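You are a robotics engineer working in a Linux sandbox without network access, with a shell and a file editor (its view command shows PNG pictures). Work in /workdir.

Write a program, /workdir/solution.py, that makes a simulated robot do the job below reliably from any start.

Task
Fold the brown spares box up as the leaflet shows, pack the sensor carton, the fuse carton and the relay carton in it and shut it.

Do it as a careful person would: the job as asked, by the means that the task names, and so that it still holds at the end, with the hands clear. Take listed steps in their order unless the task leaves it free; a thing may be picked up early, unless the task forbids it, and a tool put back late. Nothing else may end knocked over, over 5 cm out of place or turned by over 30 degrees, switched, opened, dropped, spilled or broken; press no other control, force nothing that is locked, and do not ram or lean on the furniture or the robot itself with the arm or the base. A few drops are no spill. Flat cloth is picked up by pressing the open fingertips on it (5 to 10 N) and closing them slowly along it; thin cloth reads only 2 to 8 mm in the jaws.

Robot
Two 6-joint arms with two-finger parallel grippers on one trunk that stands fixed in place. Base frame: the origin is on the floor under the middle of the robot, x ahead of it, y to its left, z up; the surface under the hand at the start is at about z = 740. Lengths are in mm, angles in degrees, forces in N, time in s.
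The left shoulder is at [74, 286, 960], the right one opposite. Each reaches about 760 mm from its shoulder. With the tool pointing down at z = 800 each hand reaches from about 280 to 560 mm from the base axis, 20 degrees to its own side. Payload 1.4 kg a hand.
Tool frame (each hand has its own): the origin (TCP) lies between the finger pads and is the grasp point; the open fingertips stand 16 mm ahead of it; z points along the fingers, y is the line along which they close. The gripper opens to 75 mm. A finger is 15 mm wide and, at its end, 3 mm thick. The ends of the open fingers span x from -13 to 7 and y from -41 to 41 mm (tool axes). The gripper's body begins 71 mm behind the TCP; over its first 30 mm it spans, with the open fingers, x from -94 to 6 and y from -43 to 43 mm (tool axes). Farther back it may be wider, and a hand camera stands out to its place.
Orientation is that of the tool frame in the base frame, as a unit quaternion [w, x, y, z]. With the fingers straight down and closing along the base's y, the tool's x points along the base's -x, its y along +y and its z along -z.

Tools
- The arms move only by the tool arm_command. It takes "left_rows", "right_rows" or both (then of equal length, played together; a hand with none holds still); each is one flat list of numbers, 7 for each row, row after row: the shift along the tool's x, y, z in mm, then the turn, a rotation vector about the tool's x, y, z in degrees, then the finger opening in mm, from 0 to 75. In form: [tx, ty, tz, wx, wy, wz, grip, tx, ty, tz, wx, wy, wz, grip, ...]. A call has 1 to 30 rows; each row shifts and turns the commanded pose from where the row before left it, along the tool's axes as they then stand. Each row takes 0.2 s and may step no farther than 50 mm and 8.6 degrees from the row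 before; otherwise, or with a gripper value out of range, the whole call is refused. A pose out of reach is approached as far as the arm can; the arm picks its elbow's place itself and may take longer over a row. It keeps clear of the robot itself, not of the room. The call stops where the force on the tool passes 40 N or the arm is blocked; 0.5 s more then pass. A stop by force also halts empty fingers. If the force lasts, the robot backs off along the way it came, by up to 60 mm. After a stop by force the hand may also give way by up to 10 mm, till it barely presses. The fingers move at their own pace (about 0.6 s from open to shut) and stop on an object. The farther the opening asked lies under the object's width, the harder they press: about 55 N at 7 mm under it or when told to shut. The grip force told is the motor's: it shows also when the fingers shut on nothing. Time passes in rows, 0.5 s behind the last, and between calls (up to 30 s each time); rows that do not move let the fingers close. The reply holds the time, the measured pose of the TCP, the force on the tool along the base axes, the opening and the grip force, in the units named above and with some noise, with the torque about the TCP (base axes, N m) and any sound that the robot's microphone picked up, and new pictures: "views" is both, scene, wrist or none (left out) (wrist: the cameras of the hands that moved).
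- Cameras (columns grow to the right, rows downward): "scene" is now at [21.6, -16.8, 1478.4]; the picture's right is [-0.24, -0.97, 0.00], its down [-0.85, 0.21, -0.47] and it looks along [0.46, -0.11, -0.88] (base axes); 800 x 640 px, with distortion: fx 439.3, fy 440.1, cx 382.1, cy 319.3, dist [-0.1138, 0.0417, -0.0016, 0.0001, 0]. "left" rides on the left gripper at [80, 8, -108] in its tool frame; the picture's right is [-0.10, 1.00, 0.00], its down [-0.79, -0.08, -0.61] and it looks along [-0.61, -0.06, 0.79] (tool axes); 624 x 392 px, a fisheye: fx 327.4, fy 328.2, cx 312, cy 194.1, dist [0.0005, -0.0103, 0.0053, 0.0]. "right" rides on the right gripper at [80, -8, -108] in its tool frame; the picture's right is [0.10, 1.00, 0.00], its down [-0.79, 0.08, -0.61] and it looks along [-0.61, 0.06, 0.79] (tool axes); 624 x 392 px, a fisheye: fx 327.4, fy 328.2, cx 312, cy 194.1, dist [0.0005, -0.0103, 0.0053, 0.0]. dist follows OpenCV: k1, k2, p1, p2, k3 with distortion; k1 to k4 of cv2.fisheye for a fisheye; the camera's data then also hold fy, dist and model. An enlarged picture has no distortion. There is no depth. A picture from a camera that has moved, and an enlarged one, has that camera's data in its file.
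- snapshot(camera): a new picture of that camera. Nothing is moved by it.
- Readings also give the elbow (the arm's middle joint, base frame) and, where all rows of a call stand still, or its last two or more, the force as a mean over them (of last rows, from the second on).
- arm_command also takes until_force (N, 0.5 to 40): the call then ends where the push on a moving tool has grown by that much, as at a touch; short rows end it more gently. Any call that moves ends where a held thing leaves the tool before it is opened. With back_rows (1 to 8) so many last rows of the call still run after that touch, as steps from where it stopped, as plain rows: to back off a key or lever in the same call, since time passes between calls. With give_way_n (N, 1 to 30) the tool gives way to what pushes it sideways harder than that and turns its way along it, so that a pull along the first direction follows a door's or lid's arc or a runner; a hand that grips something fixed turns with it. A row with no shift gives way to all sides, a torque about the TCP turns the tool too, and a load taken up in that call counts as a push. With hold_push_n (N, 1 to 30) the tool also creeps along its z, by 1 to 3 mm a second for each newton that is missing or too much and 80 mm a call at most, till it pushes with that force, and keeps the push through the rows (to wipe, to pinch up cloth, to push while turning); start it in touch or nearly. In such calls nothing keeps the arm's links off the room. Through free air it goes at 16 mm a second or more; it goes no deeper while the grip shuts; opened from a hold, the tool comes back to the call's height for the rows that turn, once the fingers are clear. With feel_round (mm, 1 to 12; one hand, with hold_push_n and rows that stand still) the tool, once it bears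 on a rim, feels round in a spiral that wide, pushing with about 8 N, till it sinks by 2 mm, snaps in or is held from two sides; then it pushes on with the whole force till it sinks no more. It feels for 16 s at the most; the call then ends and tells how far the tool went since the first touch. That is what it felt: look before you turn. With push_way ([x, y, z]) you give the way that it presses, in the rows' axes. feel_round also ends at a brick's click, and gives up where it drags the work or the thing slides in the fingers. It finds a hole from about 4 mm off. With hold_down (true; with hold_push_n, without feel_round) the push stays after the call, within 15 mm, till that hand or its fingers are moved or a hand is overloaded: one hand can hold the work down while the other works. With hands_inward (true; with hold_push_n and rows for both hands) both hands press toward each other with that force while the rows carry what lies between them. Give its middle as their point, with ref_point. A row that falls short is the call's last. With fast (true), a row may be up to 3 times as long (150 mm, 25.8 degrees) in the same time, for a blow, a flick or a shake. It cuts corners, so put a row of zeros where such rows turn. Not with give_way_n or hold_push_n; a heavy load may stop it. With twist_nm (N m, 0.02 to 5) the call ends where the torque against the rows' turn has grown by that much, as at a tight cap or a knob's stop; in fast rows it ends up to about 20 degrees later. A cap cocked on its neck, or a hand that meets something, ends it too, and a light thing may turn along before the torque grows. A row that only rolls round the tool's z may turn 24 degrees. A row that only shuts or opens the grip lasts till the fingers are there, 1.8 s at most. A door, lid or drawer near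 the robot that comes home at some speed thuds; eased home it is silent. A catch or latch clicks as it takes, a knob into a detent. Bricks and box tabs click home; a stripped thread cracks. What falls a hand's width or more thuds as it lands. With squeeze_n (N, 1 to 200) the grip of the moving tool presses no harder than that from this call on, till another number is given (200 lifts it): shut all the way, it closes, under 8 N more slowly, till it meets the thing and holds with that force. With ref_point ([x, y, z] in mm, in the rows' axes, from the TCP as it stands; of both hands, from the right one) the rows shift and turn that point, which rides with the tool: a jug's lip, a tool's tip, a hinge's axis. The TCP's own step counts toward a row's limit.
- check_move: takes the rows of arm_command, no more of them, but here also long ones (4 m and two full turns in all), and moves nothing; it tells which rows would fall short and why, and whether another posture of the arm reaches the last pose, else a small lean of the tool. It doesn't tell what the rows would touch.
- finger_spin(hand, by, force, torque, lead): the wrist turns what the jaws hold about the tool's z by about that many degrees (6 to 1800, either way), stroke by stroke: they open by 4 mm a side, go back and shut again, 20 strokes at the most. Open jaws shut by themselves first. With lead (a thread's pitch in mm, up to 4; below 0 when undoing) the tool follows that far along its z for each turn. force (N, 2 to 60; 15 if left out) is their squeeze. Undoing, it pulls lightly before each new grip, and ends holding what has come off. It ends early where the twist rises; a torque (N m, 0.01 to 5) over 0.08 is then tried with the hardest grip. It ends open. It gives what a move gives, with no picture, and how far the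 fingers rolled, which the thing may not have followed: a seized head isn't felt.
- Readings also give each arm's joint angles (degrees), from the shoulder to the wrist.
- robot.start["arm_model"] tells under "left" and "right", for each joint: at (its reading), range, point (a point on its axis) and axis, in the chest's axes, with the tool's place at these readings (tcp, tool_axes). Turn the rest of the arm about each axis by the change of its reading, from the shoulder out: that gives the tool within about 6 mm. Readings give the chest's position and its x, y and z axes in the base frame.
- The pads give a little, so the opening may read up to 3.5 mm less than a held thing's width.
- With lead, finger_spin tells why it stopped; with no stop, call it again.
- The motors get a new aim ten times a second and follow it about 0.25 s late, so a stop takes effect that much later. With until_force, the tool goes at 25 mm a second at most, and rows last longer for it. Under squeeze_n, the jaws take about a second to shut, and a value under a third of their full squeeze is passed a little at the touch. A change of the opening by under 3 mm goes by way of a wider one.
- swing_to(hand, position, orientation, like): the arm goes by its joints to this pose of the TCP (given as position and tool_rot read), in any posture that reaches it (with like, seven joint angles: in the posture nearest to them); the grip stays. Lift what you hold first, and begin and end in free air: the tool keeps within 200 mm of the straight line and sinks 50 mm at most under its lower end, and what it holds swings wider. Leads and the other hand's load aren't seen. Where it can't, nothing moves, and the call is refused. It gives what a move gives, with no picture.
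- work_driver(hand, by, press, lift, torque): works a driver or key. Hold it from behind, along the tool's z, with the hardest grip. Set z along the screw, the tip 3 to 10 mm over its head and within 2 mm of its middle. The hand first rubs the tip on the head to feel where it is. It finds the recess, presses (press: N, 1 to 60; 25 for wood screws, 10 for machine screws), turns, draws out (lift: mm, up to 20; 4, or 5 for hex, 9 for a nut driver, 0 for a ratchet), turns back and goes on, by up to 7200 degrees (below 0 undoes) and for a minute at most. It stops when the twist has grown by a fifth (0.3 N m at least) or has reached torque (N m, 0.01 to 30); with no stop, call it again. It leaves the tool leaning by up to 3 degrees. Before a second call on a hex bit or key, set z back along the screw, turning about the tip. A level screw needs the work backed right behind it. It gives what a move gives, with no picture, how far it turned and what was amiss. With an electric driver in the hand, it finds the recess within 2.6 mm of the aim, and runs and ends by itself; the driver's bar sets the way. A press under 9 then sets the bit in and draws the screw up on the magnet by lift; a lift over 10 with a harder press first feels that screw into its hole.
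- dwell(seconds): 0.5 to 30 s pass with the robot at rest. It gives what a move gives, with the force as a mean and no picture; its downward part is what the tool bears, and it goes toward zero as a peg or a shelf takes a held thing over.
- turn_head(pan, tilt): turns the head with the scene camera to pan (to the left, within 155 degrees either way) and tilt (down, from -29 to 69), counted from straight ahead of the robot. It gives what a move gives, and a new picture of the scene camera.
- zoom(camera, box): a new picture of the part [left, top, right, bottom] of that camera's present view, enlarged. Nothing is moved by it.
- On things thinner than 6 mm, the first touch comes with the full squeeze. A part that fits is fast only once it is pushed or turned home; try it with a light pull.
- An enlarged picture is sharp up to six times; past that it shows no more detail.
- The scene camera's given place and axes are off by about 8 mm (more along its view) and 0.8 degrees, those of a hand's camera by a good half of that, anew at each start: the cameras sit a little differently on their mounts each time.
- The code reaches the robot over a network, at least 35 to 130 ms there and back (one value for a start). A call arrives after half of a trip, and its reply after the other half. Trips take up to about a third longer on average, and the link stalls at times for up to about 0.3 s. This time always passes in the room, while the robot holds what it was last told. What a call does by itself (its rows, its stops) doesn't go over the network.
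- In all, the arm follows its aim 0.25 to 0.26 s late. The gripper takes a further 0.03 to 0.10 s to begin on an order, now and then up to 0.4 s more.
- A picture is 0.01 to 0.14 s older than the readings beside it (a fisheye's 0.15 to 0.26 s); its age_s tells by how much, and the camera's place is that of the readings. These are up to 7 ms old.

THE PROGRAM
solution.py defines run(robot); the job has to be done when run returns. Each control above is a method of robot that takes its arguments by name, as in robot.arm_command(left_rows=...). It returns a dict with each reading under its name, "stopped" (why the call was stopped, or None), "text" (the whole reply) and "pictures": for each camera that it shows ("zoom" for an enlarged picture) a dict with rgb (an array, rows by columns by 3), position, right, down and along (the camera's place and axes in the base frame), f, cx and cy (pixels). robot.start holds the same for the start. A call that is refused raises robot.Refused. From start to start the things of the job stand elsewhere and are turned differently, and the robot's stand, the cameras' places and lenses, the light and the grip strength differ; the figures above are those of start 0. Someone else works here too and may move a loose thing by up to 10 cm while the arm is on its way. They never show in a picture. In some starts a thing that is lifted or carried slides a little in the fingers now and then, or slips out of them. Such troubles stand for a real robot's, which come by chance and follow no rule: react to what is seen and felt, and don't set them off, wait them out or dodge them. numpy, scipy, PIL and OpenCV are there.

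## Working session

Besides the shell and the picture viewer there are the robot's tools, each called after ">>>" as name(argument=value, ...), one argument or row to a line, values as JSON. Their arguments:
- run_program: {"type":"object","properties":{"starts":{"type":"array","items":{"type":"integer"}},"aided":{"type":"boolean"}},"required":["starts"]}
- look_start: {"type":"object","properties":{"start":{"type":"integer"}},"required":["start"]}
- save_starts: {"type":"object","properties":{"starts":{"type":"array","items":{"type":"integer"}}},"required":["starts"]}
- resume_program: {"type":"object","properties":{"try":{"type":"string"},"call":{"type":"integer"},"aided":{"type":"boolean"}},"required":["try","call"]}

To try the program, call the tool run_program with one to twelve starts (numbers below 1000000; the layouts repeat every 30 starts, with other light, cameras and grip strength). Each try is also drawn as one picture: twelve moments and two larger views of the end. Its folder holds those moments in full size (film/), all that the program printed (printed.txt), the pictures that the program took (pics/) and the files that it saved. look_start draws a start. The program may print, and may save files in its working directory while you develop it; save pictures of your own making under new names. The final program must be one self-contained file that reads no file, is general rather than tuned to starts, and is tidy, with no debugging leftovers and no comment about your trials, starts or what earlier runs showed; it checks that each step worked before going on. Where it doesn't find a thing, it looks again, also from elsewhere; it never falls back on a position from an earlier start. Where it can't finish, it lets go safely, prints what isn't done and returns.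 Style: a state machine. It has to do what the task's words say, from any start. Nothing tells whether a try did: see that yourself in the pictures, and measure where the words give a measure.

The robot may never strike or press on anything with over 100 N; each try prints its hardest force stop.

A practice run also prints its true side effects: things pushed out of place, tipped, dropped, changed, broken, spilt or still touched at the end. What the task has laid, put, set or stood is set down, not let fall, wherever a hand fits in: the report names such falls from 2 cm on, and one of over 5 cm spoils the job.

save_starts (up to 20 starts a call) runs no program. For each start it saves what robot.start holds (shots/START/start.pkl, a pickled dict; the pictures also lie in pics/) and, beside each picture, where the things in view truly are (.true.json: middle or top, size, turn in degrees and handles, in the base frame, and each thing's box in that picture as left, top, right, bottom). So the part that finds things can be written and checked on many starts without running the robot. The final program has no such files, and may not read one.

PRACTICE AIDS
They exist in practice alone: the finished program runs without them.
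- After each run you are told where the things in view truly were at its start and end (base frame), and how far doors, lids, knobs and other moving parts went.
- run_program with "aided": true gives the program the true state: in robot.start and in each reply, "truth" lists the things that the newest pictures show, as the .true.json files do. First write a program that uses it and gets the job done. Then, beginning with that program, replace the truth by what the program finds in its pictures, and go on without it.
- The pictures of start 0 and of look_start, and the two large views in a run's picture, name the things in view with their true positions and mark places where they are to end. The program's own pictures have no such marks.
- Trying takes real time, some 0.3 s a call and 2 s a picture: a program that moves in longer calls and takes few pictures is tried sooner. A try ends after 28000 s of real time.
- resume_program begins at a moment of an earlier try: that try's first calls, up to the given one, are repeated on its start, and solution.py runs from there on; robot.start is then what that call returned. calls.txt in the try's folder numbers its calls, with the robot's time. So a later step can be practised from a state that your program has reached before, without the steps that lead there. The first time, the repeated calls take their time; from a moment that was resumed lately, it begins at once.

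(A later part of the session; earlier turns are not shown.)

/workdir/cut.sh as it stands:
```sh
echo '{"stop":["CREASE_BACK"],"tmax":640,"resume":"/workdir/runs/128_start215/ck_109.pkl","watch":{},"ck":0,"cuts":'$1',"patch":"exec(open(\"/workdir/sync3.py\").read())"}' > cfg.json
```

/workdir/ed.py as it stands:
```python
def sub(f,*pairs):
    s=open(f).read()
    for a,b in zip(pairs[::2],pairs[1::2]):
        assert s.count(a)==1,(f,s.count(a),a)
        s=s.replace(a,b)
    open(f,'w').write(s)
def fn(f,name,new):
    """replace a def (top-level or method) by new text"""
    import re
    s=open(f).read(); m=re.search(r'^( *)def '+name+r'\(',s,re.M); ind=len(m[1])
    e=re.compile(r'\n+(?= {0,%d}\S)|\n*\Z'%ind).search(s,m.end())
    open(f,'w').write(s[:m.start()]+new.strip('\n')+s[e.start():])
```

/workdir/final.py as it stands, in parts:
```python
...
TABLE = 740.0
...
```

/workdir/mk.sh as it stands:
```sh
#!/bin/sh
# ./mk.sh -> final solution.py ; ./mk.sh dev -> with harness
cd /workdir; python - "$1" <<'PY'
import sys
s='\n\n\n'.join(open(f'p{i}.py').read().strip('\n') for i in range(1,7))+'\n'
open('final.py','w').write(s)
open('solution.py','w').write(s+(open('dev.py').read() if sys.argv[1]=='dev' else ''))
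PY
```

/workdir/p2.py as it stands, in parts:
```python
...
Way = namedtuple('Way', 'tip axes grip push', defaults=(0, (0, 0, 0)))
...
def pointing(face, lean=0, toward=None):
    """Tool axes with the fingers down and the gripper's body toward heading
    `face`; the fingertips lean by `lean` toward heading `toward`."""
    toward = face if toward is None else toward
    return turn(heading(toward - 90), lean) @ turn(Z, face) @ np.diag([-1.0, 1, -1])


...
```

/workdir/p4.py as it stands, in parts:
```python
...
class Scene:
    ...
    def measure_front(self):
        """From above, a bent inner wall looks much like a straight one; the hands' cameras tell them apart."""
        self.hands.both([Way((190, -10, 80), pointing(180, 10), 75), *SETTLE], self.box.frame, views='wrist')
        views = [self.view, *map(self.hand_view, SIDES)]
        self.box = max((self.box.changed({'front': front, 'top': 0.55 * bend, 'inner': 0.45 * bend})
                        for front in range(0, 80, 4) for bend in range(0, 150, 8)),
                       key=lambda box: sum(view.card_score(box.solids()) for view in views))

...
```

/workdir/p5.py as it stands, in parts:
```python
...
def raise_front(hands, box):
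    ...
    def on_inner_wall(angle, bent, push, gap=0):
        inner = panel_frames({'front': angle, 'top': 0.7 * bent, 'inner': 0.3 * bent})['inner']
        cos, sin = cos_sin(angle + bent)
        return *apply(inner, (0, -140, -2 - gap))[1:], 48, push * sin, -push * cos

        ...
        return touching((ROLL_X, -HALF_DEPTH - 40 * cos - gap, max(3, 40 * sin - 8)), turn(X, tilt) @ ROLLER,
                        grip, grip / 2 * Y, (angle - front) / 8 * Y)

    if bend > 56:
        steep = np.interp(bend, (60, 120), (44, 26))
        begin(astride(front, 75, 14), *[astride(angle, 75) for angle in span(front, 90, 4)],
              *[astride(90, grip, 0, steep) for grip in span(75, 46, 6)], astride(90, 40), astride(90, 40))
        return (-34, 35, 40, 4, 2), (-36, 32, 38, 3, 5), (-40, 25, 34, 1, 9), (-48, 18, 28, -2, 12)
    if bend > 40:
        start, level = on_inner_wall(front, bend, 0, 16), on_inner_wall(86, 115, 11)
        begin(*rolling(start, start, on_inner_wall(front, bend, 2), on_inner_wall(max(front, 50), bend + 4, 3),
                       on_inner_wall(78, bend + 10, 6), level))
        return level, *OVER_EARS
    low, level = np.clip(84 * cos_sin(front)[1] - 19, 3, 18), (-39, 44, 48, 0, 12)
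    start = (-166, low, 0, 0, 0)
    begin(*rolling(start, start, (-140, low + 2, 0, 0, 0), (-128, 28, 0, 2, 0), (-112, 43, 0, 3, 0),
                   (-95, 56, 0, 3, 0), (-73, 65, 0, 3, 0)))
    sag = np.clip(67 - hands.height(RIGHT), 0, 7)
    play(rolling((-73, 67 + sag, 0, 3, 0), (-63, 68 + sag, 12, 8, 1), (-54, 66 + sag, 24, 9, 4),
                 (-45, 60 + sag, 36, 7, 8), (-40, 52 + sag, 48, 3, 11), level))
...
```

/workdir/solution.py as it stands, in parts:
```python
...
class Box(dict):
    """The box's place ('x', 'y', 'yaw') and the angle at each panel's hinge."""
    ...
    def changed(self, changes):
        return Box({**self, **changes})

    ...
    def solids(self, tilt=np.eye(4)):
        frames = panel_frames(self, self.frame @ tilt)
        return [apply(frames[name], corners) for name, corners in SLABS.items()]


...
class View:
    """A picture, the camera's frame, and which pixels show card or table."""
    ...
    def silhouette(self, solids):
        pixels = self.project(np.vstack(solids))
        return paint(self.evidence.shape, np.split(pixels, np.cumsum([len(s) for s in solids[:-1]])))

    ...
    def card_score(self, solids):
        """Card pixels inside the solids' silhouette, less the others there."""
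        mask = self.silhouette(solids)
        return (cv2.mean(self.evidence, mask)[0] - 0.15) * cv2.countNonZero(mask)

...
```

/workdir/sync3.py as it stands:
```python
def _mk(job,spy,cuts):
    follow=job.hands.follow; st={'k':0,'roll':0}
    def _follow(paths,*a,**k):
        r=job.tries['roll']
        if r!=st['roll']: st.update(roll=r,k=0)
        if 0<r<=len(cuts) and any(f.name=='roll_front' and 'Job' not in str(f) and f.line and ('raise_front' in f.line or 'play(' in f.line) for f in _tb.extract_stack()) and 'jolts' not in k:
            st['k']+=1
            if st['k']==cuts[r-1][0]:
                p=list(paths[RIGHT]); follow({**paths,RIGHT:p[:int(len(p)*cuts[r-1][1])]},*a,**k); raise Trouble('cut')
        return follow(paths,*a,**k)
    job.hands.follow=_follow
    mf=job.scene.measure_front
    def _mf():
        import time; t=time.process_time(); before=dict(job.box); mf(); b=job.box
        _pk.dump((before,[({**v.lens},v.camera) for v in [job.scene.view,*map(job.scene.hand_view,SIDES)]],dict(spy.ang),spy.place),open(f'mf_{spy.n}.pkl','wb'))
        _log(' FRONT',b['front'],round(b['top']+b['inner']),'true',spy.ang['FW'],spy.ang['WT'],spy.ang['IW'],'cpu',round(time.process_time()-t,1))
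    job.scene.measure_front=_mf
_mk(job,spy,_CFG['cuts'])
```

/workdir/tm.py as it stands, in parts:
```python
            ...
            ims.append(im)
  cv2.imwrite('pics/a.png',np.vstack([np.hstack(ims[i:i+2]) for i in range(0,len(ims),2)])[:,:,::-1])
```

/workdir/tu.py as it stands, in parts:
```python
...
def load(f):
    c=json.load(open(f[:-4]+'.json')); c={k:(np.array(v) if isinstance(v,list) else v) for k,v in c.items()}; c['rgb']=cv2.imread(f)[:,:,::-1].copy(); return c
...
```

```bash
cd /workdir && sed 's/ l\[[^g]*g[0-9/]*//' runs/142_start215/log.txt | cut -c1-170 | sed -n '9,80p'
```

```text
  .118 zoom t430  
sprung 53.25 14.25 93.0
== ROLL_FRONT roll 0 t430 ck118
  .119 arm_ t436 r[ 36 -155 17] e[ 1 11 -1] F[0 1 2] g0/44 
  .120 arm_ t443 r[ 32 -62 70] e[-3 11 5] F[ 2 -6 0] g0/44 
  .121 arm_ t448 r[ 42 -69 27] e[ 7 -6 -16] F[0 0 4] g48/0 RFE=87 WT=58 IW=83 FW=12
  .122 arm_ t451 r[ 54 -94 9] e[ 20 -27 -6] F[1 1 1] g39/0 !stopped in row 14 (right hand): the held thing left the tool; the commanded pose is now the measured one RS=83
  .123 arm_ t453 r[ 54 -96 4] e[ 20 -29 -10] F[ 3 -4 16] g28/11 RFE=66 WT=67 FW=8 box[397 -10  -1] tilt0
  .124 arm_ t455 r[ 53 -97 4] e[ 19 -30 -6] F[ 1 0 15] g24/14 RFE=64 WT=82 IW=41
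  .125 arm_ t457 r[ 54 -101 9] e[ 19 -33 -2] F[ 0 -4 9] g7/40 RFE=53 WT=84 IW=7 FW=12
  .126 arm_ t459 RFE=66 WT=82 IW=-3 box[420  -6  -4] tilt0
  .127 arm_ t462 WT=91 IW=-0 FW=1 box[420 -10  -3] tilt1
  .128 arm_ t466 r[ 32 -80 90] e[-3 5 -1] F[ 1 1 -3] g26/0 WT=23 IW=76
  .129 arm_ t467 WT=44 IW=31 FW=15 box[420 -10  -3] tilt0
  .130 arm_ t471 r[207 -13 109] e[ 1 0 -3] F[ 1 -6 1] g26/0 
  .131 swin t472  
  .132 swin t472  
  .133 zoom t472  LFE=87
 look True 0.95 [425. -14.  -3.] [ 5. -4. -0.] FW=40/15 WT=3/44 IW=9/31
== ROLL_FRONT roll 1 t472 ck129
  .134 arm_ t480 r[191 -9 79] e[ 1 1 -1] F[-1 5 0] g75/0 
 FRONT 16 80 true 14.8 44.2 31.3 cpu 1.4
  .135 arm_ t487 r[ 43 -96 18] e[ 7 -5 -2] F[1 0 5] g75/0 
  .136 arm_ t494 r[ 41 -47 44] e[6 6 3] F[ 3 -8 1] g41/2 RS=79 RFE=97 FW=91 LFE=100 box[422 -12  -2] tilt0
  .137 arm_ t497 r[ 40 -65 1] e[ 5 2 -13] F[-2 6 6] g27/2 RS=88 RFE=89 WT=84 IW=80 FW=88 LFE=89
  .138 arm_ t498 r[ 39 -66 2] e[ 5 2 -9] F[1 4 5] g24/3 box[421 -12  -2] tilt0
  .139 arm_ t501 r[ 40 -71 4] e[ 5 -3 -7] F[-2 3 -3] g9/50 WT=72 IW=109 box[417 -15  -5] tilt0
  .140 arm_ t502 box[417 -15  -5] tilt1
  .141 arm_ t506 box[416 -15  -5] tilt1
  .142 arm_ t508 r[ 32 -66 91] e[-3 6 0] F[ 1 0 -2] g26/0 !heard: click, click WT=84 IW=95 box[416 -15  -5] tilt0
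  .143 arm_ t510 box[416 -15  -4] tilt0
  .144 arm_ t514 r[212 -22 109] e[ 1 2 -1] F[ 0 -6 0] g26/0 
  .145 zoom t514  
 look True 0.99 [422. -19.  -5.] [ 6. -4. -1.] FW=88/89 WT=3/84 IW=24/95
```

```bash
cd /workdir && sed -n '/def let_go/,/^$/p' p2.py; ./mk.sh >/dev/null; cat > /tmp/mf.py <<'EOF'
import pickle,glob,sys,numpy as np,cv2
from solution import *
rows=[]
for f in sorted(glob.glob('runs/14*/mf_*.pkl')):
    b,vs,ang,pl=pickle.load(open(f,'rb')); b=Box(b); views=[View(*v) for v in vs]
    grid=[(fr,be) for fr in range(0,80,4) for be in range(0,150,8)]
    S=np.array([[v.card_score(b.changed({'front':fr,'top':.55*be,'inner':.45*be}).solids()) for v in views] for fr,be in grid])
    t=b.changed({'front':ang['FW'],'top':ang['WT'],'inner':ang['IW']})
    print(f,ang['FW'],ang['WT']+ang['IW'],'sum',grid[S.sum(1).argmax()],[grid[i] for i in S.argmax(0)],'best-true',(S[S.sum(1).argmax()]-[v.card_score(t.solids()) for v in views]).round())
    r=[]
    for v in views[1:]:
        im=np.uint8(v.lens['rgb']).copy(); m=v.silhouette(t.solids()); cs,_=cv2.findContours(m,0,1); cv2.drawContours(im,cs,-1,(255,0,0),1)
        r+=[cv2.resize(im,None,fx=.6,fy=.6),cv2.resize(np.uint8(np.dstack([v.evidence*127+127]*3)),None,fx=.6,fy=.6)]
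    rows.append(np.hstack(r))
cv2.imwrite('pics/a.png',np.vstack(rows)[...,::-1])
EOF
python /tmp/mf.py
```

```text
    def let_go(self):
        """Set down what is carried, stop pushing, open the fingers and draw them clear."""
        self.fell_short = False
        if self.laden:
            tip, axes, grip, _ = self.arms[self.laden].way
            side, self.laden = self.laden, None
            if self.squeeze(side) > HOLDING:
                self.follow({side: [Way((*tip[:2], z), axes, grip) for z in span(tip[2], TABLE, 6)]})
        paths = {}
        for side, arm in self.arms.items():
            tip, axes, grip, _ = arm.way
            wide, back = min(75, grip + 20), tip - 40 * axes[:, 2]
            paths[side] = [Way(tip, axes, grip), Way(tip, axes, wide), STILL, Way(back, axes, wide),
                           Way((*back[:2], np.clip(back[2], TABLE + 110, TABLE + 220)), axes, wide)]
        self.follow(paths)
        self.resume_aims()
runs/140_start215/mf_118.pkl 50.5 49.800000000000004 sum (52, 48) [(52, 24), (52, 48), (48, 56)] best-true [  30.   76. -128.]
runs/141_start215/mf_122.pkl 41.8 2.4 sum (0, 104) [(4, 72), (44, 24), (32, 72)] best-true [-130. -370.  212.]
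runs/141_start215/mf_130.pkl 13.2 0.3 sum (12, 0) [(12, 0), (24, 96), (36, 144)] best-true [-46. -50.  96.]
runs/142_start215/mf_134.pkl 14.8 75.5 sum (16, 80) [(16, 80), (24, 64), (36, 144)] best-true [75. -1. 60.]
```

View /workdir/pics/a.png

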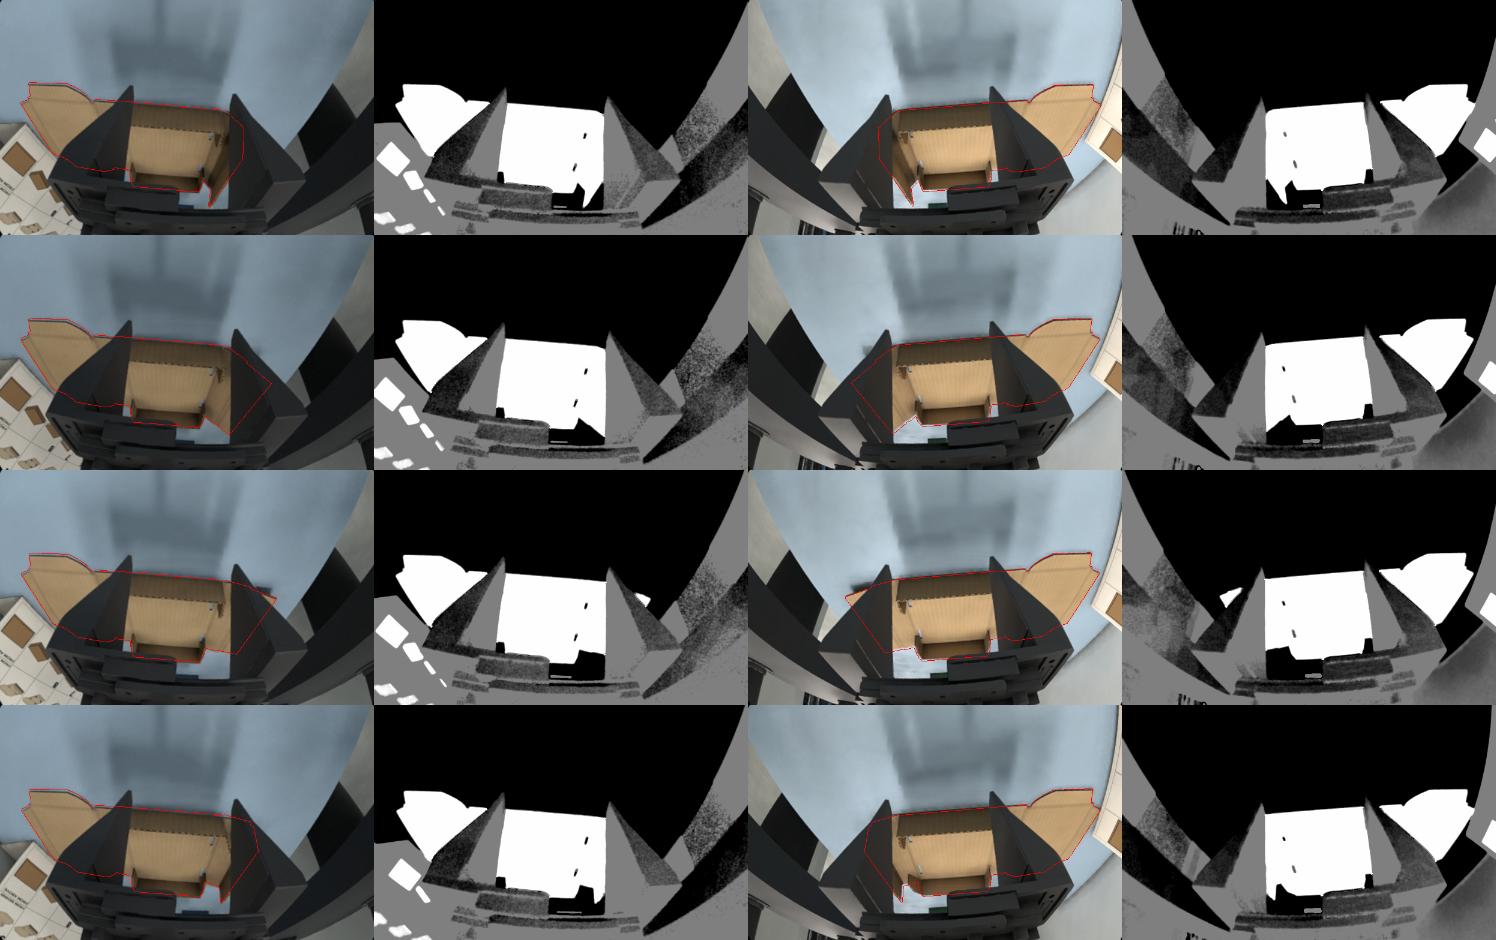

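```bash
cd /workdir && cat > /tmp/e.py <<'EOF'
from ed import *
sub('p4.py', "Way((190, -10, 80), pointing(180, 10), 75)", "Way((140, -45, 135), pointing(180, 35), 75)")
sub('p2.py', "TABLE + 110, TABLE + 220", "TABLE + 135, TABLE + 220")
EOF
python /tmp/e.py && ./mk.sh dev && sh cut.sh '[[2,1.0],[3,0.7],[3,0.6]]'
```

```text
(no output)
```

>>> resume_program(
  try="128_start215",
  call=109,
  aided=true,
)

```text
start 215: the program ran to its end; ended at 593 s after 66 calls; force stops 0; side effects: none; picture: runs/143_start215/film.png
truly, at the start (base frame, mm): brown spares box middle [416.0, -90.0, 741.0], turned -98.0 degrees; sensor carton middle [332.0, 180.0, 752.0], turned -178.0 degrees; brown spares box inside top [417.0, -90.0, 743.0], turned -98.0 degrees; fuse carton middle [456.0, -465.0, 750.0], turned -34.0 degrees; relay carton middle [484.0, -305.0, 753.0], turned 138.0 degrees; brown spares box left front ear middle [341.0, 42.0, 741.0], turned to 0.0 degrees (shut 90.0, open 0.0); brown spares box right front ear middle [309.0, -197.0, 741.0], turned to 0.0 degrees (shut 90.0, open 0.0); brown spares box right side middle [399.0, -209.0, 741.0], turned to 0.0 degrees (shut 90.0, open 0.0); brown spares box inner wall middle [282.0, -72.0, 741.0], turned to 0.0 degrees (shut 90.0, open 0.0); brown spares box wall top middle [304.0, -75.0, 741.0], turned to -0.0 degrees (shut 90.0, open 0.0); brown spares box front wall middle [326.0, -78.0, 741.0], turned to -0.0 degrees (shut 90.0, open 0.0); brown spares box left side middle [432.0, 30.0, 741.0], turned to 0.0 degrees (shut 90.0, open 0.0); brown spares box right back ear middle [489.0, -221.0, 741.0], turned to 0.0 degrees (shut 90.0, open 0.0); brown spares box right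 lid wing middle [578.0, -224.0, 741.0], turned to 0.0 degrees (shut 90.0, open 0.0); brown spares box left back ear middle [521.0, 17.0, 741.0], turned to 0.0 degrees (shut 90.0, open 0.0); brown spares box back wall middle [506.0, -102.0, 741.0], turned to -0.0 degrees (shut 90.0, open 0.0)
truly, at the end (base frame, mm): brown spares box middle [421.0, -6.0, 741.0], turned -88.0 degrees; sensor carton middle [352.0, 331.0, 752.0], turned -90.0 degrees; brown spares box inside top [423.0, -6.0, 743.0], turned -88.0 degrees; fuse carton middle [456.0, -465.0, 750.0], turned -34.0 degrees; relay carton middle [354.0, -347.0, 753.0], turned 91.0 degrees; brown spares box right side middle [426.0, -112.0, 760.0], turned to 75.9 degrees (shut 90.0, open 0.0); brown spares box right front ear middle [352.0, -93.0, 765.0], turned to 79.6 degrees (shut 90.0, open 0.0); brown spares box left side middle [417.0, 96.0, 761.0], turned to 89.3 degrees (shut 90.0, open 0.0); brown spares box left front ear middle [349.0, 69.0, 761.0], turned to 88.0 degrees (shut 90.0, open 0.0); brown spares box right back ear middle [494.0, -88.0, 765.0], turned to 86.2 degrees (shut 90.0, open 0.0); brown spares box left back ear middle [487.0, 77.0, 761.0], turned to 86.7 degrees (shut 90.0, open 0.0); brown spares box inner wall middle [317.0, -10.0, 795.0], turned to 0.3 degrees (shut 90.0, open 0.0); brown spares box wall top middle [325.0, -10.0, 775.0], turned to 17.6 degrees (shut 90.0, open 0.0); brown spares box front wall middle [338.0, -10.0, 756.0], turned to 51.4 degrees (shut 90.0, open 0.0); brown spares box left lid wing middle [595.0, 112.0, 742.0], turned to 1.1 degrees (shut 90.0, open 0.0); brown spares box back wall middle [512.0, -2.0, 742.0], turned to 0.2 degrees (shut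 90.0, open 0.0)
truly, parts that move: brown spares box left front ear turns from 90 (shut) to 0 (open) degrees: 0 at the start, 0 to 102.9 on the way, 88 at the end; brown spares box right front ear turns from 90 (shut) to 0 (open) degrees: 0 at the start, 0 to 102.6 on the way, 79.6 at the end; brown spares box right side turns from 90 (shut) to 0 (open) degrees: 0 at the start, 0 to 90.2 on the way, 75.9 at the end; brown spares box inner wall turns from 90 (shut) to 0 (open) degrees: 0 at the start, -2.8 to 12.5 on the way, 0.3 at the end; brown spares box wall top turns from 90 (shut) to 0 (open) degrees: -0 at the start, -0 to 40.4 on the way, 17.6 at the end; brown spares box front wall turns from 90 (shut) to 0 (open) degrees: -0 at the start, -0 to 91.3 on the way, 51.4 at the end; brown spares box left side turns from 90 (shut) to 0 (open) degrees: 0 at the start, 0 to 92.4 on the way, 89.3 at the end; brown spares box right back ear turns from 90 (shut) to 0 (open) degrees: 0 at the start, 0 to 86.9 on the way, 86.2 at the end
Trouble while raising the front wall and rolling it over the ears: cut
Trouble while raising the front wall and rolling it over the ears: cut
Trouble while raising the front wall and rolling it over the ears: cut
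Trouble while raising the front wall and rolling it over the ears: the inner wall is not between the jaws
Trouble while raising the front wall and rolling it over the ears: the inner wall is not between the jaws
Trouble while raising the front wall and rolling it over the ears: the inner wall is not between the jaws
Not done: raising the front wall and rolling it over the ears; locking the tabs; creasing the back wall; folding the lid's wings; folding the lid's flap; raising the back wall and the lid; packing the cartons; shutting the lid
ROLL_FRONT t592 {'clear': 2, 'crease by edge': 2, 'roll': 7, '(trouble, <State.ROLL_FRONT: raising the front wall and rolling it over the ears>)': 6, '(carry, <State.ROLL_FRONT: raising the front wall and rolling it over the ears>)': 3}
```

```bash
cd /workdir && sed 's/ l\[[^g]*g[0-9/]*//' runs/143_start215/log.txt | cut -c1-170 | sed -n '4,80p'; ./mk.sh; sed -i 's#runs/14\*#runs/143*#' /tmp/mf.py; python /tmp/mf.py
```

```text
== ROLL_FRONT roll 0 t352 ck109
  .112 arm_ t359 r[ 35 -162 19] e[0 4 1] F[-1 1 2] g0/42 
  .113 arm_ t365 r[ 36 -78 66] e[ 1 -5 1] F[ 3 -6 0] g0/42 RFE=89 FW=80 WT=7 IW=6
!! TROUBLE <run_path>.Trouble: cut
  .114 arm_ t368 r[ 45 -80 134] e[-2 -5 -1] F[-1 -2 -3] g20/0 RFE=86 FW=56 WT=3 IW=3 BW=4 box[425   0   3] tilt15
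== ROLL_FRONT ('trouble', <State.ROLL_FRONT: 'raising the front wall and rolling it over the ears'>) 0 t368 ck109
  .115 arm_ t372 r[198 -20 112] e[ 0 -1 2] F[ 0 -5 0] g20/0 RFE=84 FW=42 BW=0 box[ 455 -100   25] tilt0
  .116 zoom t372  
 look True 0.97 [ 460. -103.   25.] [ 5. -3. -0.] FW=43/42 WT=0/1 IW=0/1
== ROLL_FRONT ('carry', <State.ROLL_FRONT: 'raising the front wall and rolling it over the ears'>) 0 t372 ck114
  .117 arm_ t376 r[ 125 -196 200] e[0 4 0] F[-1 0 -2] g0/44 
  .118 arm_ t380 LS=90 box[ 455 -101   25] tilt0
  .119 arm_ t384 box[401   5   1] tilt0
  .120 arm_ t385 r[ 52 -112 111] e[-2 -4 1] F[-2 -5 0] g0/44 
  .121 zoom t385  
 look True 0.98 [406.   2.   1.] [ 5. -3.  0.] BW=0/-0
== ROLL_FRONT roll 1 t385 ck119
  .122 arm_ t392 r[138 -45 135] e[-2 0 0] F[-1 5 1] g75/0 
 FRONT 40 8 true 42.0 1.1 1.2 cpu 1.6
  .123 arm_ t400 r[ 36 -164 18] e[1 2 0] F[ 1 -1 3] g0/45 
  .124 arm_ t406 r[ 34 -75 65] e[-1 -2 0] F[ 3 -6 -1] g0/45 RS=88 RFE=89 FW=86
  .125 arm_ t409 r[ 38 -64 59] e[ 3 0 -1] F[-1 -3 8] g39/0 RFE=103 LFE=103 FW=91 WT=40 IW=12 box[404   4   3] tilt0
!! TROUBLE <run_path>.Trouble: cut
  .126 arm_ t412 r[ 47 -70 133] e[ 0 -6 -2] F[ 0 -2 -3] g59/0 RFE=87 LFE=88 FW=66 WT=24 IW=2 BW=4 box[426  -2   6] tilt14
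== ROLL_FRONT ('trouble', <State.ROLL_FRONT: 'raising the front wall and rolling it over the ears'>) 1 t412 ck119
  .127 arm_ t416 r[194 -24 111] e[ 0 -1 1] F[ 0 -3 0] g59/0 RFE=85 FW=51 WT=20 BW=0 box[441 -41  15] tilt0
  .128 zoom t416  
 look True 0.98 [446. -44.  14.] [ 5. -3. -0.] FW=52/51 WT=93/20 IW=93/1
== ROLL_FRONT ('carry', <State.ROLL_FRONT: 'raising the front wall and rolling it over the ears'>) 1 t416 ck126
  .129 arm_ t420 r[ 218 -173 202] e[0 3 2] F[ 0 0 -2] g0/44 
  .130 arm_ t424 box[441 -42  15] tilt0
  .131 arm_ t427 box[405   3   1] tilt0
  .132 arm_ t429 r[ 131 -104 112] e[-1 -6 2] F[ 0 -6 0] g0/44 
  .133 zoom t429  
 look True 0.98 [410.  -0.   1.] [ 4. -4.  0.] BW=0/0
== ROLL_FRONT roll 2 t429 ck131
  .134 arm_ t436 r[138 -45 137] e[-2 0 2] F[0 5 0] g75/0 
 FRONT 52 24 true 50.6 20.4 1.3 cpu 1.7
  .135 arm_ t443 r[ 36 -164 18] e[1 2 0] F[0 0 2] g0/45 
  .136 arm_ t450 r[ 34 -72 68] e[-1 1 3] F[ 3 -7 0] g0/44 RFE=88 FW=80 WT=22
  .137 arm_ t452 r[ 33 -46 65] e[-2 18 4] F[ 2 -4 3] g33/1 FW=86 WT=27
!! TROUBLE <run_path>.Trouble: cut
  .138 arm_ t456 r[ 44 -65 135] e[-4 0 0] F[ 0 -1 -3] g53/0 RFE=84 FW=51 WT=21 box[414   1   3] tilt0
== ROLL_FRONT ('trouble', <State.ROLL_FRONT: 'raising the front wall and rolling it over the ears'>) 2 t456 ck131
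  .139 arm_ t459 r[194 -24 115] e[ 0 -1 1] F[ 0 -5 0] g53/0 
  .140 zoom t459  
 look True 0.98 [418.  -2.   3.] [ 4. -3.  0.] FW=52/51 WT=84/21 IW=90/2
== ROLL_FRONT roll 3 t459 ck138
  .141 arm_ t467 r[139 -45 137] e[-1 0 2] F[0 4 1] g75/0 
 FRONT 52 24 true 51.0 20.7 1.5 cpu 1.5
  .142 arm_ t474 r[ 35 -167 19] e[ 0 -1 1] F[1 0 3] g0/44 
  .143 arm_ t481 r[ 33 -72 68] e[-2 1 3] F[ 3 -6 -1] g0/44 RFE=88 FW=80
  .144 arm_ t485 r[ 52 -82 21] e[ 17 -19 -22] F[-1 1 3] g48/0 RFE=85 FW=54
  .145 arm_ t488 r[ 52 -85 2] e[ 17 -18 -13] F[ 3 -3 11] g24/0 RS=86 FW=56 WT=26 box[413   0   3] tilt0
  .146 arm_ t490 r[ 50 -84 3] e[ 16 -16 -8] F[0 4 8] g21/3 FW=60 box[412   0   2] tilt0
  .147 arm_ t493 r[ 50 -74 7] e[15 -6 -4] F[ 0 1 -1] g5/58 RS=81 RFE=89 FW=88 WT=8 IW=-3 box[411   0   1] tilt0
!! TROUBLE <run_path>.Trouble: the inner wall is not between the jaws
  .148 arm_ t496 r[ 45 -67 137] e[-3 2 2] F[ 1 -1 -2] g20/0 RFE=82 FW=55 WT=18 IW=0 BW=3 box[425  -3   5] tilt12
== ROLL_FRONT ('trouble', <State.ROLL_FRONT: 'raising the front wall and rolling it over the ears'>) 3 t496 ck138
  .149 arm_ t500 r[188 -39 115] e[2 0 1] F[0 0 2] g20/0 FW=51 BW=0 box[422  -6   5] tilt0
  .150 zoom t500  
 look True 0.93 [428.  -9.   5.] [ 6. -3.  0.] FW=52/51 WT=13/18 IW=3/0
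== ROLL_FRONT roll 4 t500 ck148
  .151 arm_ t507 r[139 -45 136] e[-1 0 1] F[2 5 1] g75/0 
 FRONT 52 16 true 50.8 17.8 0.2 cpu 1.7
  .152 arm_ t515 r[ 37 -168 18] e[ 2 -2 0] F[1 1 2] g0/44 
  .153 arm_ t521 r[ 33 -73 68] e[-2 0 3] F[ 2 -5 0] g0/45 RFE=87 FW=80 WT=22
  .154 arm_ t526 r[ 50 -84 19] e[ 15 -21 -24] F[ 2 -1 1] g48/0 RFE=84 FW=53
  .155 arm_ t530 r[ 49 -87 2] e[ 14 -20 -12] F[ 2 -4 12] g26/0 RFE=82 FW=58 IW=2 box[421  -6   5] tilt0
  .156 arm_ t531 r[ 48 -85 3] e[ 13 -17 -8] F[1 2 6] g21/2 FW=61 box[421  -7   5] tilt0
  .157 arm_ t534 r[ 48 -73 8] e[13 -5 -3] F[0 2 0] g5/58 RS=78 RFE=89 FW=88 WT=9 IW=-2 box[420  -7   4] tilt0
!! TROUBLE <run_path>.Trouble: the inner wall is not between the jaws
  .158 arm_ t537 r[ 45 -67 136] e[-2 2 1] F[-1 -1 -3] g20/0 RFE=84 FW=55 WT=17 IW=-0 BW=3 box[430  -9   7] tilt14
== ROLL_FRONT ('trouble', <State.ROLL_FRONT: 'raising the front wall and rolling it over the ears'>) 4 t537 ck148
  .159 arm_ t541 r[180 -53 113] e[1 1 1] F[0 0 2] g20/0 FW=51 BW=0 box[429 -18   9] tilt0
  .160 zoom t541  
 look True 0.92 [434. -22.   9.] [ 4. -4. -0.] FW=52/51 WT=93/17 IW=93/0
runs/143_start215/mf_122.pkl 42.0 2.3 sum (40, 8) [(8, 64), (44, 0), (36, 16)] best-true [-185.  -63.   54.]
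runs/143_start215/mf_134.pkl 50.6 21.7 sum (52, 24) [(52, 128), (56, 16), (44, 32)] best-true [ 136.  -41. -181.]
runs/143_start215/mf_141.pkl 51.0 22.2 sum (52, 24) [(52, 144), (56, 16), (48, 32)] best-true [111. -33. -25.]
runs/143_start215/mf_151.pkl 50.8 18.0 sum (52, 16) [(52, 16), (56, 8), (48, 24)] best-true [  8.  52. -20.]
runs/143_start215/mf_166.pkl 50.9 17.3 sum (52, 16) [(52, 24), (56, 8), (48, 24)] best-true [-33.  14. -27.]
```

View /workdir/pics/a.png

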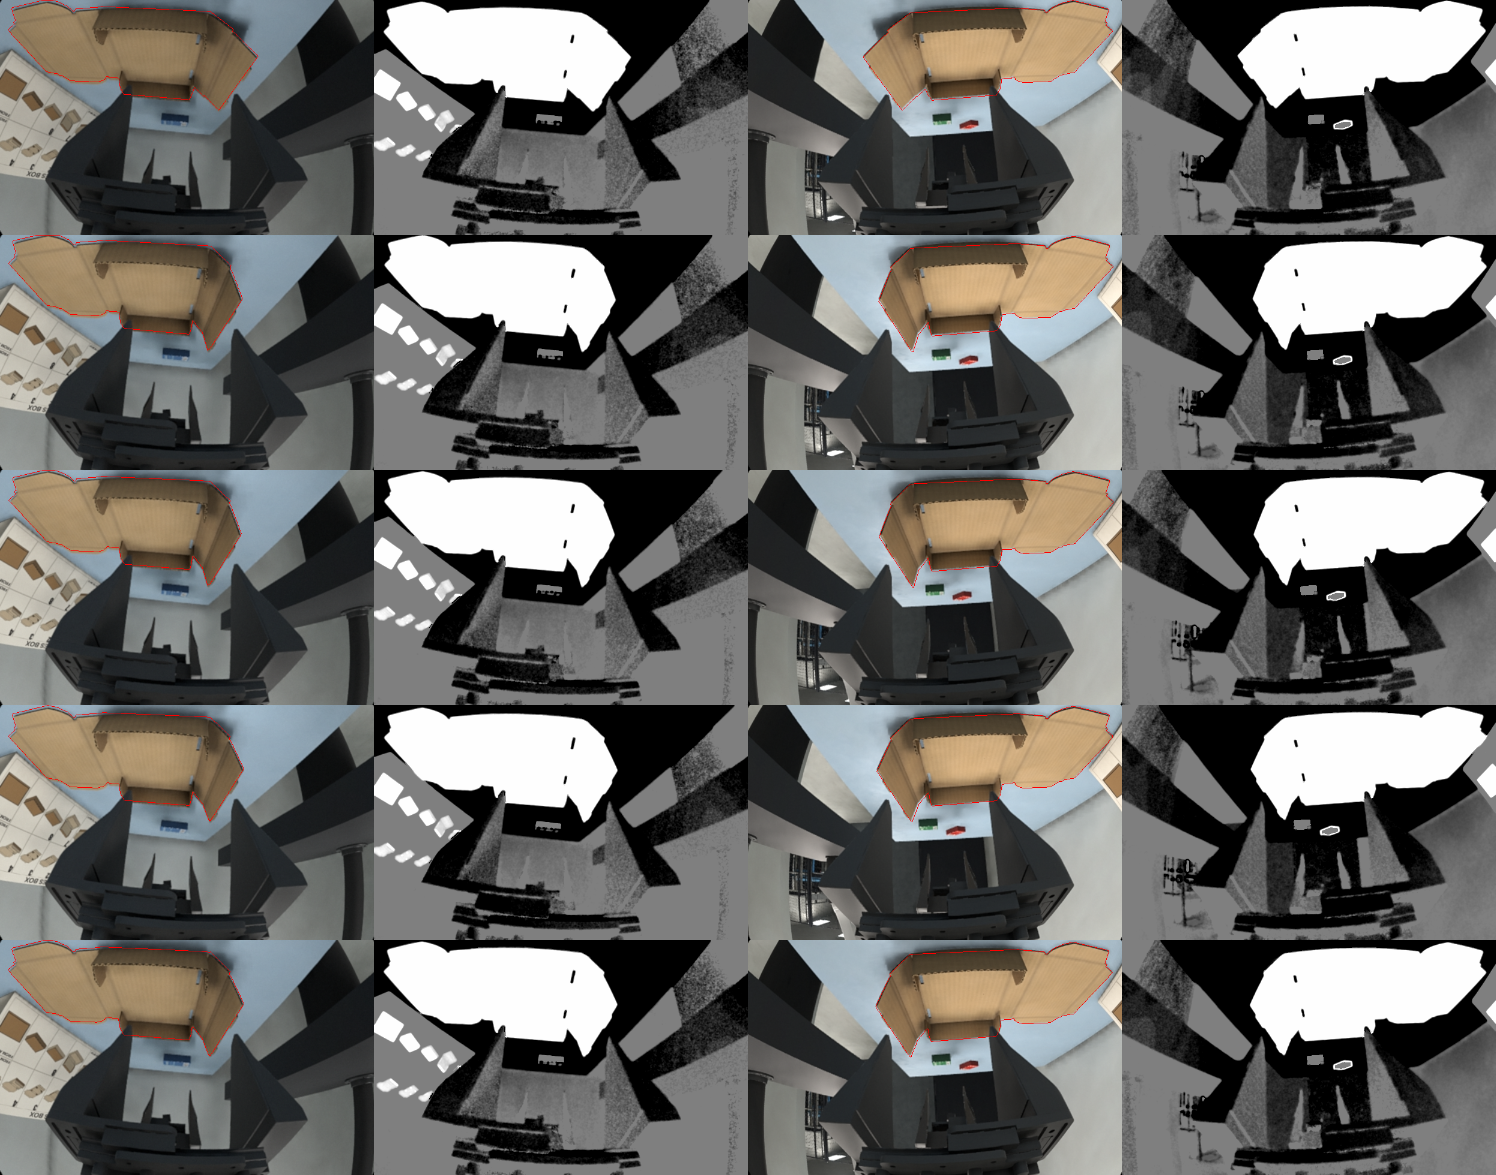

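```bash
cd /workdir && cat > /tmp/e.py <<'EOF'
from ed import *
sub('p2.py', "TABLE + 135, TABLE + 220", "TABLE + 110, TABLE + 220")
sub('p5.py', "    if bend > 40:\n", "    if bend > 10:\n")
sub('p5.py', "on_inner_wall(78, bend + 10, 6), level))", "on_inner_wall(78, bend + 10, 6), on_inner_wall(86, 80, 10), level))")
EOF
python /tmp/e.py && ./mk.sh dev && sh cut.sh '[[3,0.7]]'
```

```text
(no output)
```

>>> resume_program(
  try="128_start215",
  call=109,
  aided=true,
)

```text
start 215: the program ran to its end; ended at 417 s after 20 calls; force stops 0; side effects: none; picture: runs/144_start215/film.png
truly, at the start (base frame, mm): brown spares box middle [416.0, -90.0, 741.0], turned -98.0 degrees; sensor carton middle [332.0, 180.0, 752.0], turned -178.0 degrees; brown spares box inside top [417.0, -90.0, 743.0], turned -98.0 degrees; fuse carton middle [456.0, -465.0, 750.0], turned -34.0 degrees; relay carton middle [484.0, -305.0, 753.0], turned 138.0 degrees; brown spares box left front ear middle [341.0, 42.0, 741.0], turned to 0.0 degrees (shut 90.0, open 0.0); brown spares box right front ear middle [309.0, -197.0, 741.0], turned to 0.0 degrees (shut 90.0, open 0.0); brown spares box right side middle [399.0, -209.0, 741.0], turned to 0.0 degrees (shut 90.0, open 0.0); brown spares box inner wall middle [282.0, -72.0, 741.0], turned to 0.0 degrees (shut 90.0, open 0.0); brown spares box wall top middle [304.0, -75.0, 741.0], turned to -0.0 degrees (shut 90.0, open 0.0); brown spares box front wall middle [326.0, -78.0, 741.0], turned to -0.0 degrees (shut 90.0, open 0.0); brown spares box left side middle [432.0, 30.0, 741.0], turned to 0.0 degrees (shut 90.0, open 0.0); brown spares box right back ear middle [489.0, -221.0, 741.0],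 turned to 0.0 degrees (shut 90.0, open 0.0); brown spares box right lid wing middle [578.0, -224.0, 741.0], turned to 0.0 degrees (shut 90.0, open 0.0); brown spares box left back ear middle [521.0, 17.0, 741.0], turned to 0.0 degrees (shut 90.0, open 0.0); brown spares box back wall middle [506.0, -102.0, 741.0], turned to -0.0 degrees (shut 90.0, open 0.0)
truly, at the end (base frame, mm): brown spares box middle [416.0, -10.0, 742.0], turned -86.0 degrees; sensor carton middle [352.0, 331.0, 752.0], turned -90.0 degrees; brown spares box inside top [418.0, -10.0, 743.0], turned -86.0 degrees; fuse carton middle [456.0, -465.0, 750.0], turned -34.0 degrees; relay carton middle [354.0, -347.0, 753.0], turned 91.0 degrees; brown spares box right side middle [424.0, -111.0, 761.0], turned to 90.3 degrees (shut 90.0, open 0.0); brown spares box right front ear middle [354.0, -92.0, 760.0], turned to 89.5 degrees (shut 90.0, open 0.0); brown spares box left side middle [409.0, 91.0, 761.0], turned to 91.8 degrees (shut 90.0, open 0.0); brown spares box right back ear middle [491.0, -84.0, 760.0], turned to 86.7 degrees (shut 90.0, open 0.0); brown spares box left front ear middle [343.0, 63.0, 760.0], turned to 89.5 degrees (shut 90.0, open 0.0); brown spares box left back ear middle [480.0, 74.0, 760.0], turned to 87.0 degrees (shut 90.0, open 0.0); brown spares box wall top middle [348.0, -15.0, 780.0], turned to 86.2 degrees (shut 90.0, open 0.0); brown spares box inner wall middle [352.0, -14.0, 761.0], turned to 92.7 degrees (shut 90.0, open 0.0); brown spares box front wall middle [345.0, -15.0, 761.0], turned to 89.2 degrees (shut 90.0, open 0.0); brown spares box left lid wing middle [587.0, 114.0, 742.0], turned to 1.2 degrees (shut 90.0, open 0.0); brown spares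 box back wall middle [507.0, -3.0, 742.0], turned to -0.1 degrees (shut 90.0, open 0.0)
truly, parts that move: brown spares box left front ear turns from 90 (shut) to 0 (open) degrees: 0 at the start, 0 to 101.4 on the way, 89.5 at the end; brown spares box right front ear turns from 90 (shut) to 0 (open) degrees: 0 at the start, 0 to 101 on the way, 89.5 at the end; brown spares box right side turns from 90 (shut) to 0 (open) degrees: 0 at the start, 0 to 90.3 on the way, 90.3 at the end; brown spares box inner wall turns from 90 (shut) to 0 (open) degrees: 0 at the start, 0 to 108.8 on the way, 92.7 at the end; brown spares box wall top turns from 90 (shut) to 0 (open) degrees: -0 at the start, -0 to 98.5 on the way, 86.2 at the end; brown spares box front wall turns from 90 (shut) to 0 (open) degrees: -0 at the start, -0 to 91.2 on the way, 89.2 at the end; brown spares box left side turns from 90 (shut) to 0 (open) degrees: 0 at the start, 0 to 92.4 on the way, 91.8 at the end; brown spares box right back ear turns from 90 (shut) to 0 (open) degrees: 0 at the start, 0 to 86.9 on the way, 86.7 at the end
Trouble while raising the front wall and rolling it over the ears: cut
Not done: creasing the back wall; folding the lid's wings; folding the lid's flap; raising the back wall and the lid; packing the cartons; shutting the lid
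CREASE_BACK t417 {'clear': 2, 'crease by edge': 2, 'roll': 2}
```

```bash
cd /workdir && sed 's/ l\[[^g]*g[0-9/]*//' runs/144_start215/log.txt | cut -c1-150 | sed -n '6,40p'; sh cut.sh '[[4,1.0]]'
```

```text
  .113 arm_ t365 r[ 36 -79 66] e[ 1 -6 1] F[ 4 -6 0] g0/42 RFE=89 FW=80 WT=8 IW=6
  .114 arm_ t368 r[ 38 -62 57] e[ 3 1 -1] F[-1 -3 7] g39/0 RS=88 RFE=101 LFE=101 FW=91 WT=46 IW=13 box[401   4   1] tilt0
!! TROUBLE <run_path>.Trouble: cut
  .115 arm_ t371 r[ 44 -69 109] e[-3 -4 -1] F[ 0 -1 -3] g59/0 RFE=85 LFE=88 FW=50 WT=24 IW=1 box[423  -6   5] tilt0
== ROLL_FRONT ('trouble', <State.ROLL_FRONT: 'raising the front wall and rolling it over the ears'>) 0 t371 ck109
  .116 arm_ t375 r[198 -20 110] e[ 0 -1 0] F[ 0 -6 0] g59/0 
  .117 zoom t375  
 look True 0.98 [428. -10.   4.] [ 5. -4. -0.] FW=53/50 WT=3/24 IW=12/1
== ROLL_FRONT roll 1 t375 ck115
  .118 arm_ t383 r[139 -46 136] e[-1 -1 1] F[ 1 5 -1] g74/0 
 FRONT 52 24 true 49.7 23.8 1.2 cpu 1.5
  .119 arm_ t390 r[ 36 -147 55] e[1 0 0] F[1 0 2] g48/0 
  .120 arm_ t397 r[ 34 -76 33] e[ 0 -7 -2] F[ 0 -1 13] g48/0 RFE=90 FW=91 WT=98 IW=11
  .121 arm_ t400 r[ 34 -64 4] e[ -1 3 -10] F[0 1 8] g26/1 RS=90 IW=54 box[421  -7   4] tilt0
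  .122 arm_ t401 r[ 33 -66 2] e[-2 2 -9] F[-1 5 5] g24/16 FW=88 IW=59
  .123 arm_ t404 r[ 35 -72 5] e[ 0 -4 -6] F[-1 3 -3] g9/53 WT=71 IW=109 box[418 -10   3] tilt0
  .124 arm_ t405 box[417  -9   4] tilt1
  .125 arm_ t408 box[416  -9   4] tilt1
  .126 arm_ t411 r[ 30 -71 92] e[-5 3 1] F[ 1 0 -2] g26/0 !heard: click, click WT=86 IW=93 box[416 -10   4] tilt0
  .127 arm_ t413 
  .128 arm_ t417 r[181 -52 114] e[-1 0 0] F[-1 -5 0] g26/0 
  .129 zoom t417  
 look True 0.98 [422. -13.   4.] [ 6. -3. -0.] FW=88/89 WT=0/86 IW=36/93
```

>>> resume_program(
  try="128_start215",
  call=109,
  aided=true,
)

```text
start 215: the program ran to its end; ended at 420 s after 21 calls; force stops 0; side effects: none; picture: runs/145_start215/film.png
truly, at the start (base frame, mm): brown spares box middle [416.0, -90.0, 741.0], turned -98.0 degrees; sensor carton middle [332.0, 180.0, 752.0], turned -178.0 degrees; brown spares box inside top [417.0, -90.0, 743.0], turned -98.0 degrees; fuse carton middle [456.0, -465.0, 750.0], turned -34.0 degrees; relay carton middle [484.0, -305.0, 753.0], turned 138.0 degrees; brown spares box left front ear middle [341.0, 42.0, 741.0], turned to 0.0 degrees (shut 90.0, open 0.0); brown spares box right front ear middle [309.0, -197.0, 741.0], turned to 0.0 degrees (shut 90.0, open 0.0); brown spares box right side middle [399.0, -209.0, 741.0], turned to 0.0 degrees (shut 90.0, open 0.0); brown spares box inner wall middle [282.0, -72.0, 741.0], turned to 0.0 degrees (shut 90.0, open 0.0); brown spares box wall top middle [304.0, -75.0, 741.0], turned to -0.0 degrees (shut 90.0, open 0.0); brown spares box front wall middle [326.0, -78.0, 741.0], turned to -0.0 degrees (shut 90.0, open 0.0); brown spares box left side middle [432.0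, 30.0, 741.0], turned to 0.0 degrees (shut 90.0, open 0.0); brown spares box right back ear middle [489.0, -221.0, 741.0], turned to 0.0 degrees (shut 90.0, open 0.0); brown spares box right lid wing middle [578.0, -224.0, 741.0], turned to 0.0 degrees (shut 90.0, open 0.0); brown spares box left back ear middle [521.0, 17.0, 741.0], turned to 0.0 degrees (shut 90.0, open 0.0); brown spares box back wall middle [506.0, -102.0, 741.0], turned to -0.0 degrees (shut 90.0, open 0.0)
truly, at the end (base frame, mm): brown spares box middle [395.0, -1.0, 742.0], turned -91.0 degrees; sensor carton middle [352.0, 331.0, 752.0], turned -90.0 degrees; brown spares box inside top [397.0, -1.0, 743.0], turned -91.0 degrees; fuse carton middle [456.0, -465.0, 750.0], turned -34.0 degrees; relay carton middle [354.0, -347.0, 753.0], turned 91.0 degrees; brown spares box right side middle [394.0, -103.0, 761.0], turned to 90.8 degrees (shut 90.0, open 0.0); brown spares box left side middle [396.0, 100.0, 761.0], turned to 91.7 degrees (shut 90.0, open 0.0); brown spares box right front ear middle [326.0, -78.0, 760.0], turned to 89.5 degrees (shut 90.0, open 0.0); brown spares box right back ear middle [464.0, -82.0, 760.0], turned to 86.6 degrees (shut 90.0, open 0.0); brown spares box left front ear middle [328.0, 77.0, 760.0], turned to 89.5 degrees (shut 90.0, open 0.0); brown spares box left back ear middle [465.0, 77.0, 760.0], turned to 87.1 degrees (shut 90.0, open 0.0); brown spares box wall top middle [327.0, -1.0, 780.0], turned to 85.4 degrees (shut 90.0, open 0.0); brown spares box inner wall middle [331.0, -1.0, 761.0], turned to 93.5 degrees (shut 90.0, open 0.0); brown spares box front wall middle [323.0, -1.0, 761.0], turned to 89.2 degrees (shut 90.0, open 0.0);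 brown spares box right lid wing middle [573.0, -115.0, 742.0], turned to 1.2 degrees (shut 90.0, open 0.0); brown spares box left lid wing middle [575.0, 108.0, 742.0], turned to 1.2 degrees (shut 90.0, open 0.0)
truly, parts that move: brown spares box left front ear turns from 90 (shut) to 0 (open) degrees: 0 at the start, 0 to 95.1 on the way, 89.5 at the end; brown spares box right front ear turns from 90 (shut) to 0 (open) degrees: 0 at the start, 0 to 95.5 on the way, 89.5 at the end; brown spares box right side turns from 90 (shut) to 0 (open) degrees: 0 at the start, 0 to 91 on the way, 90.8 at the end; brown spares box inner wall turns from 90 (shut) to 0 (open) degrees: 0 at the start, 0 to 108.7 on the way, 93.5 at the end; brown spares box wall top turns from 90 (shut) to 0 (open) degrees: -0 at the start, -0 to 98.4 on the way, 85.4 at the end; brown spares box front wall turns from 90 (shut) to 0 (open) degrees: -0 at the start, -0 to 90.9 on the way, 89.2 at the end; brown spares box left side turns from 90 (shut) to 0 (open) degrees: 0 at the start, 0 to 92.4 on the way, 91.7 at the end; brown spares box right back ear turns from 90 (shut) to 0 (open) degrees: 0 at the start, 0 to 86.9 on the way, 86.6 at the end
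Trouble while raising the front wall and rolling it over the ears: cut
Not done: creasing the back wall; folding the lid's wings; folding the lid's flap; raising the back wall and the lid; packing the cartons; shutting the lid
CREASE_BACK t420 {'clear': 2, 'crease by edge': 2, 'roll': 2}
```

```bash
cd /workdir && sed 's/ l\[[^g]*g[0-9/]*//' runs/145_start215/log.txt | cut -c1-150 | sed -n '7,40p'
```

```text
  .114 arm_ t370 r[ 37 -64 34] e[ 2 -1 -9] F[-1 1 8] g48/1 RFE=96 LFE=95 FW=91 WT=92 IW=11 box[402   4   1] tilt0
  .115 arm_ t373 r[ 38 -62 4] e[ 3 5 -11] F[0 1 8] g26/4 RFE=92 LFE=92 WT=98 IW=54 box[401   4   0] tilt0
!! TROUBLE <run_path>.Trouble: cut
  .116 arm_ t376 r[ 44 -66 111] e[-4 2 1] F[ 0 -1 -2] g46/0 RFE=88 LFE=88 FW=52 WT=54 IW=26 box[402   3   1] tilt0
== ROLL_FRONT ('trouble', <State.ROLL_FRONT: 'raising the front wall and rolling it over the ears'>) 0 t376 ck109
  .117 arm_ t379 r[200 -20 109] e[ 2 -1 -1] F[ 0 -4 -1] g46/0 
  .118 zoom t379  
 look True 0.98 [407.   0.   1.] [ 5. -3. -0.] FW=52/52 WT=39/54 IW=24/26
== ROLL_FRONT roll 1 t379 ck116
  .119 arm_ t387 r[138 -44 137] e[-2 1 2] F[ 0 5 -1] g73/0 
 FRONT 52 80 true 51.5 54.0 26.1 cpu 1.4
  .120 arm_ t394 r[ 35 -80 42] e[ 0 -3 1] F[0 0 2] g73/0 
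  .121 arm_ t398 r[ 38 -52 42] e[3 2 1] F[ 2 -6 1] g41/1 RFE=89 FW=89
  .122 arm_ t402 r[ 39 -67 2] e[ 4 0 -13] F[-1 5 4] g27/2 WT=98 IW=58 box[400   2   0] tilt0
  .123 arm_ t404 r[ 38 -67 2] e[ 3 0 -8] F[2 5 3] g24/12 box[399   1   0] tilt0
  .124 arm_ t406 r[ 40 -74 4] e[ 5 -6 -7] F[ 0 2 -4] g9/49 WT=72 IW=109 box[397  -1  -1] tilt0
  .125 arm_ t408 WT=73 box[396  -1  -1] tilt1
  .126 arm_ t411 IW=107 box[395  -1  -1] tilt1
  .127 arm_ t414 r[ 33 -72 92] e[-2 2 1] F[ 2 0 -2] g26/0 !heard: click, click WT=85 IW=94 box[395  -1  -1] tilt0
  .128 arm_ t416 
  .129 arm_ t420 r[195 -26 111] e[ 0 -3 1] F[-1 -5 0] g26/0 
  .130 zoom t420  
 look True 0.98 [401.  -4.  -1.] [ 6. -3.  0.] FW=88/89 WT=0/85 IW=0/94
```

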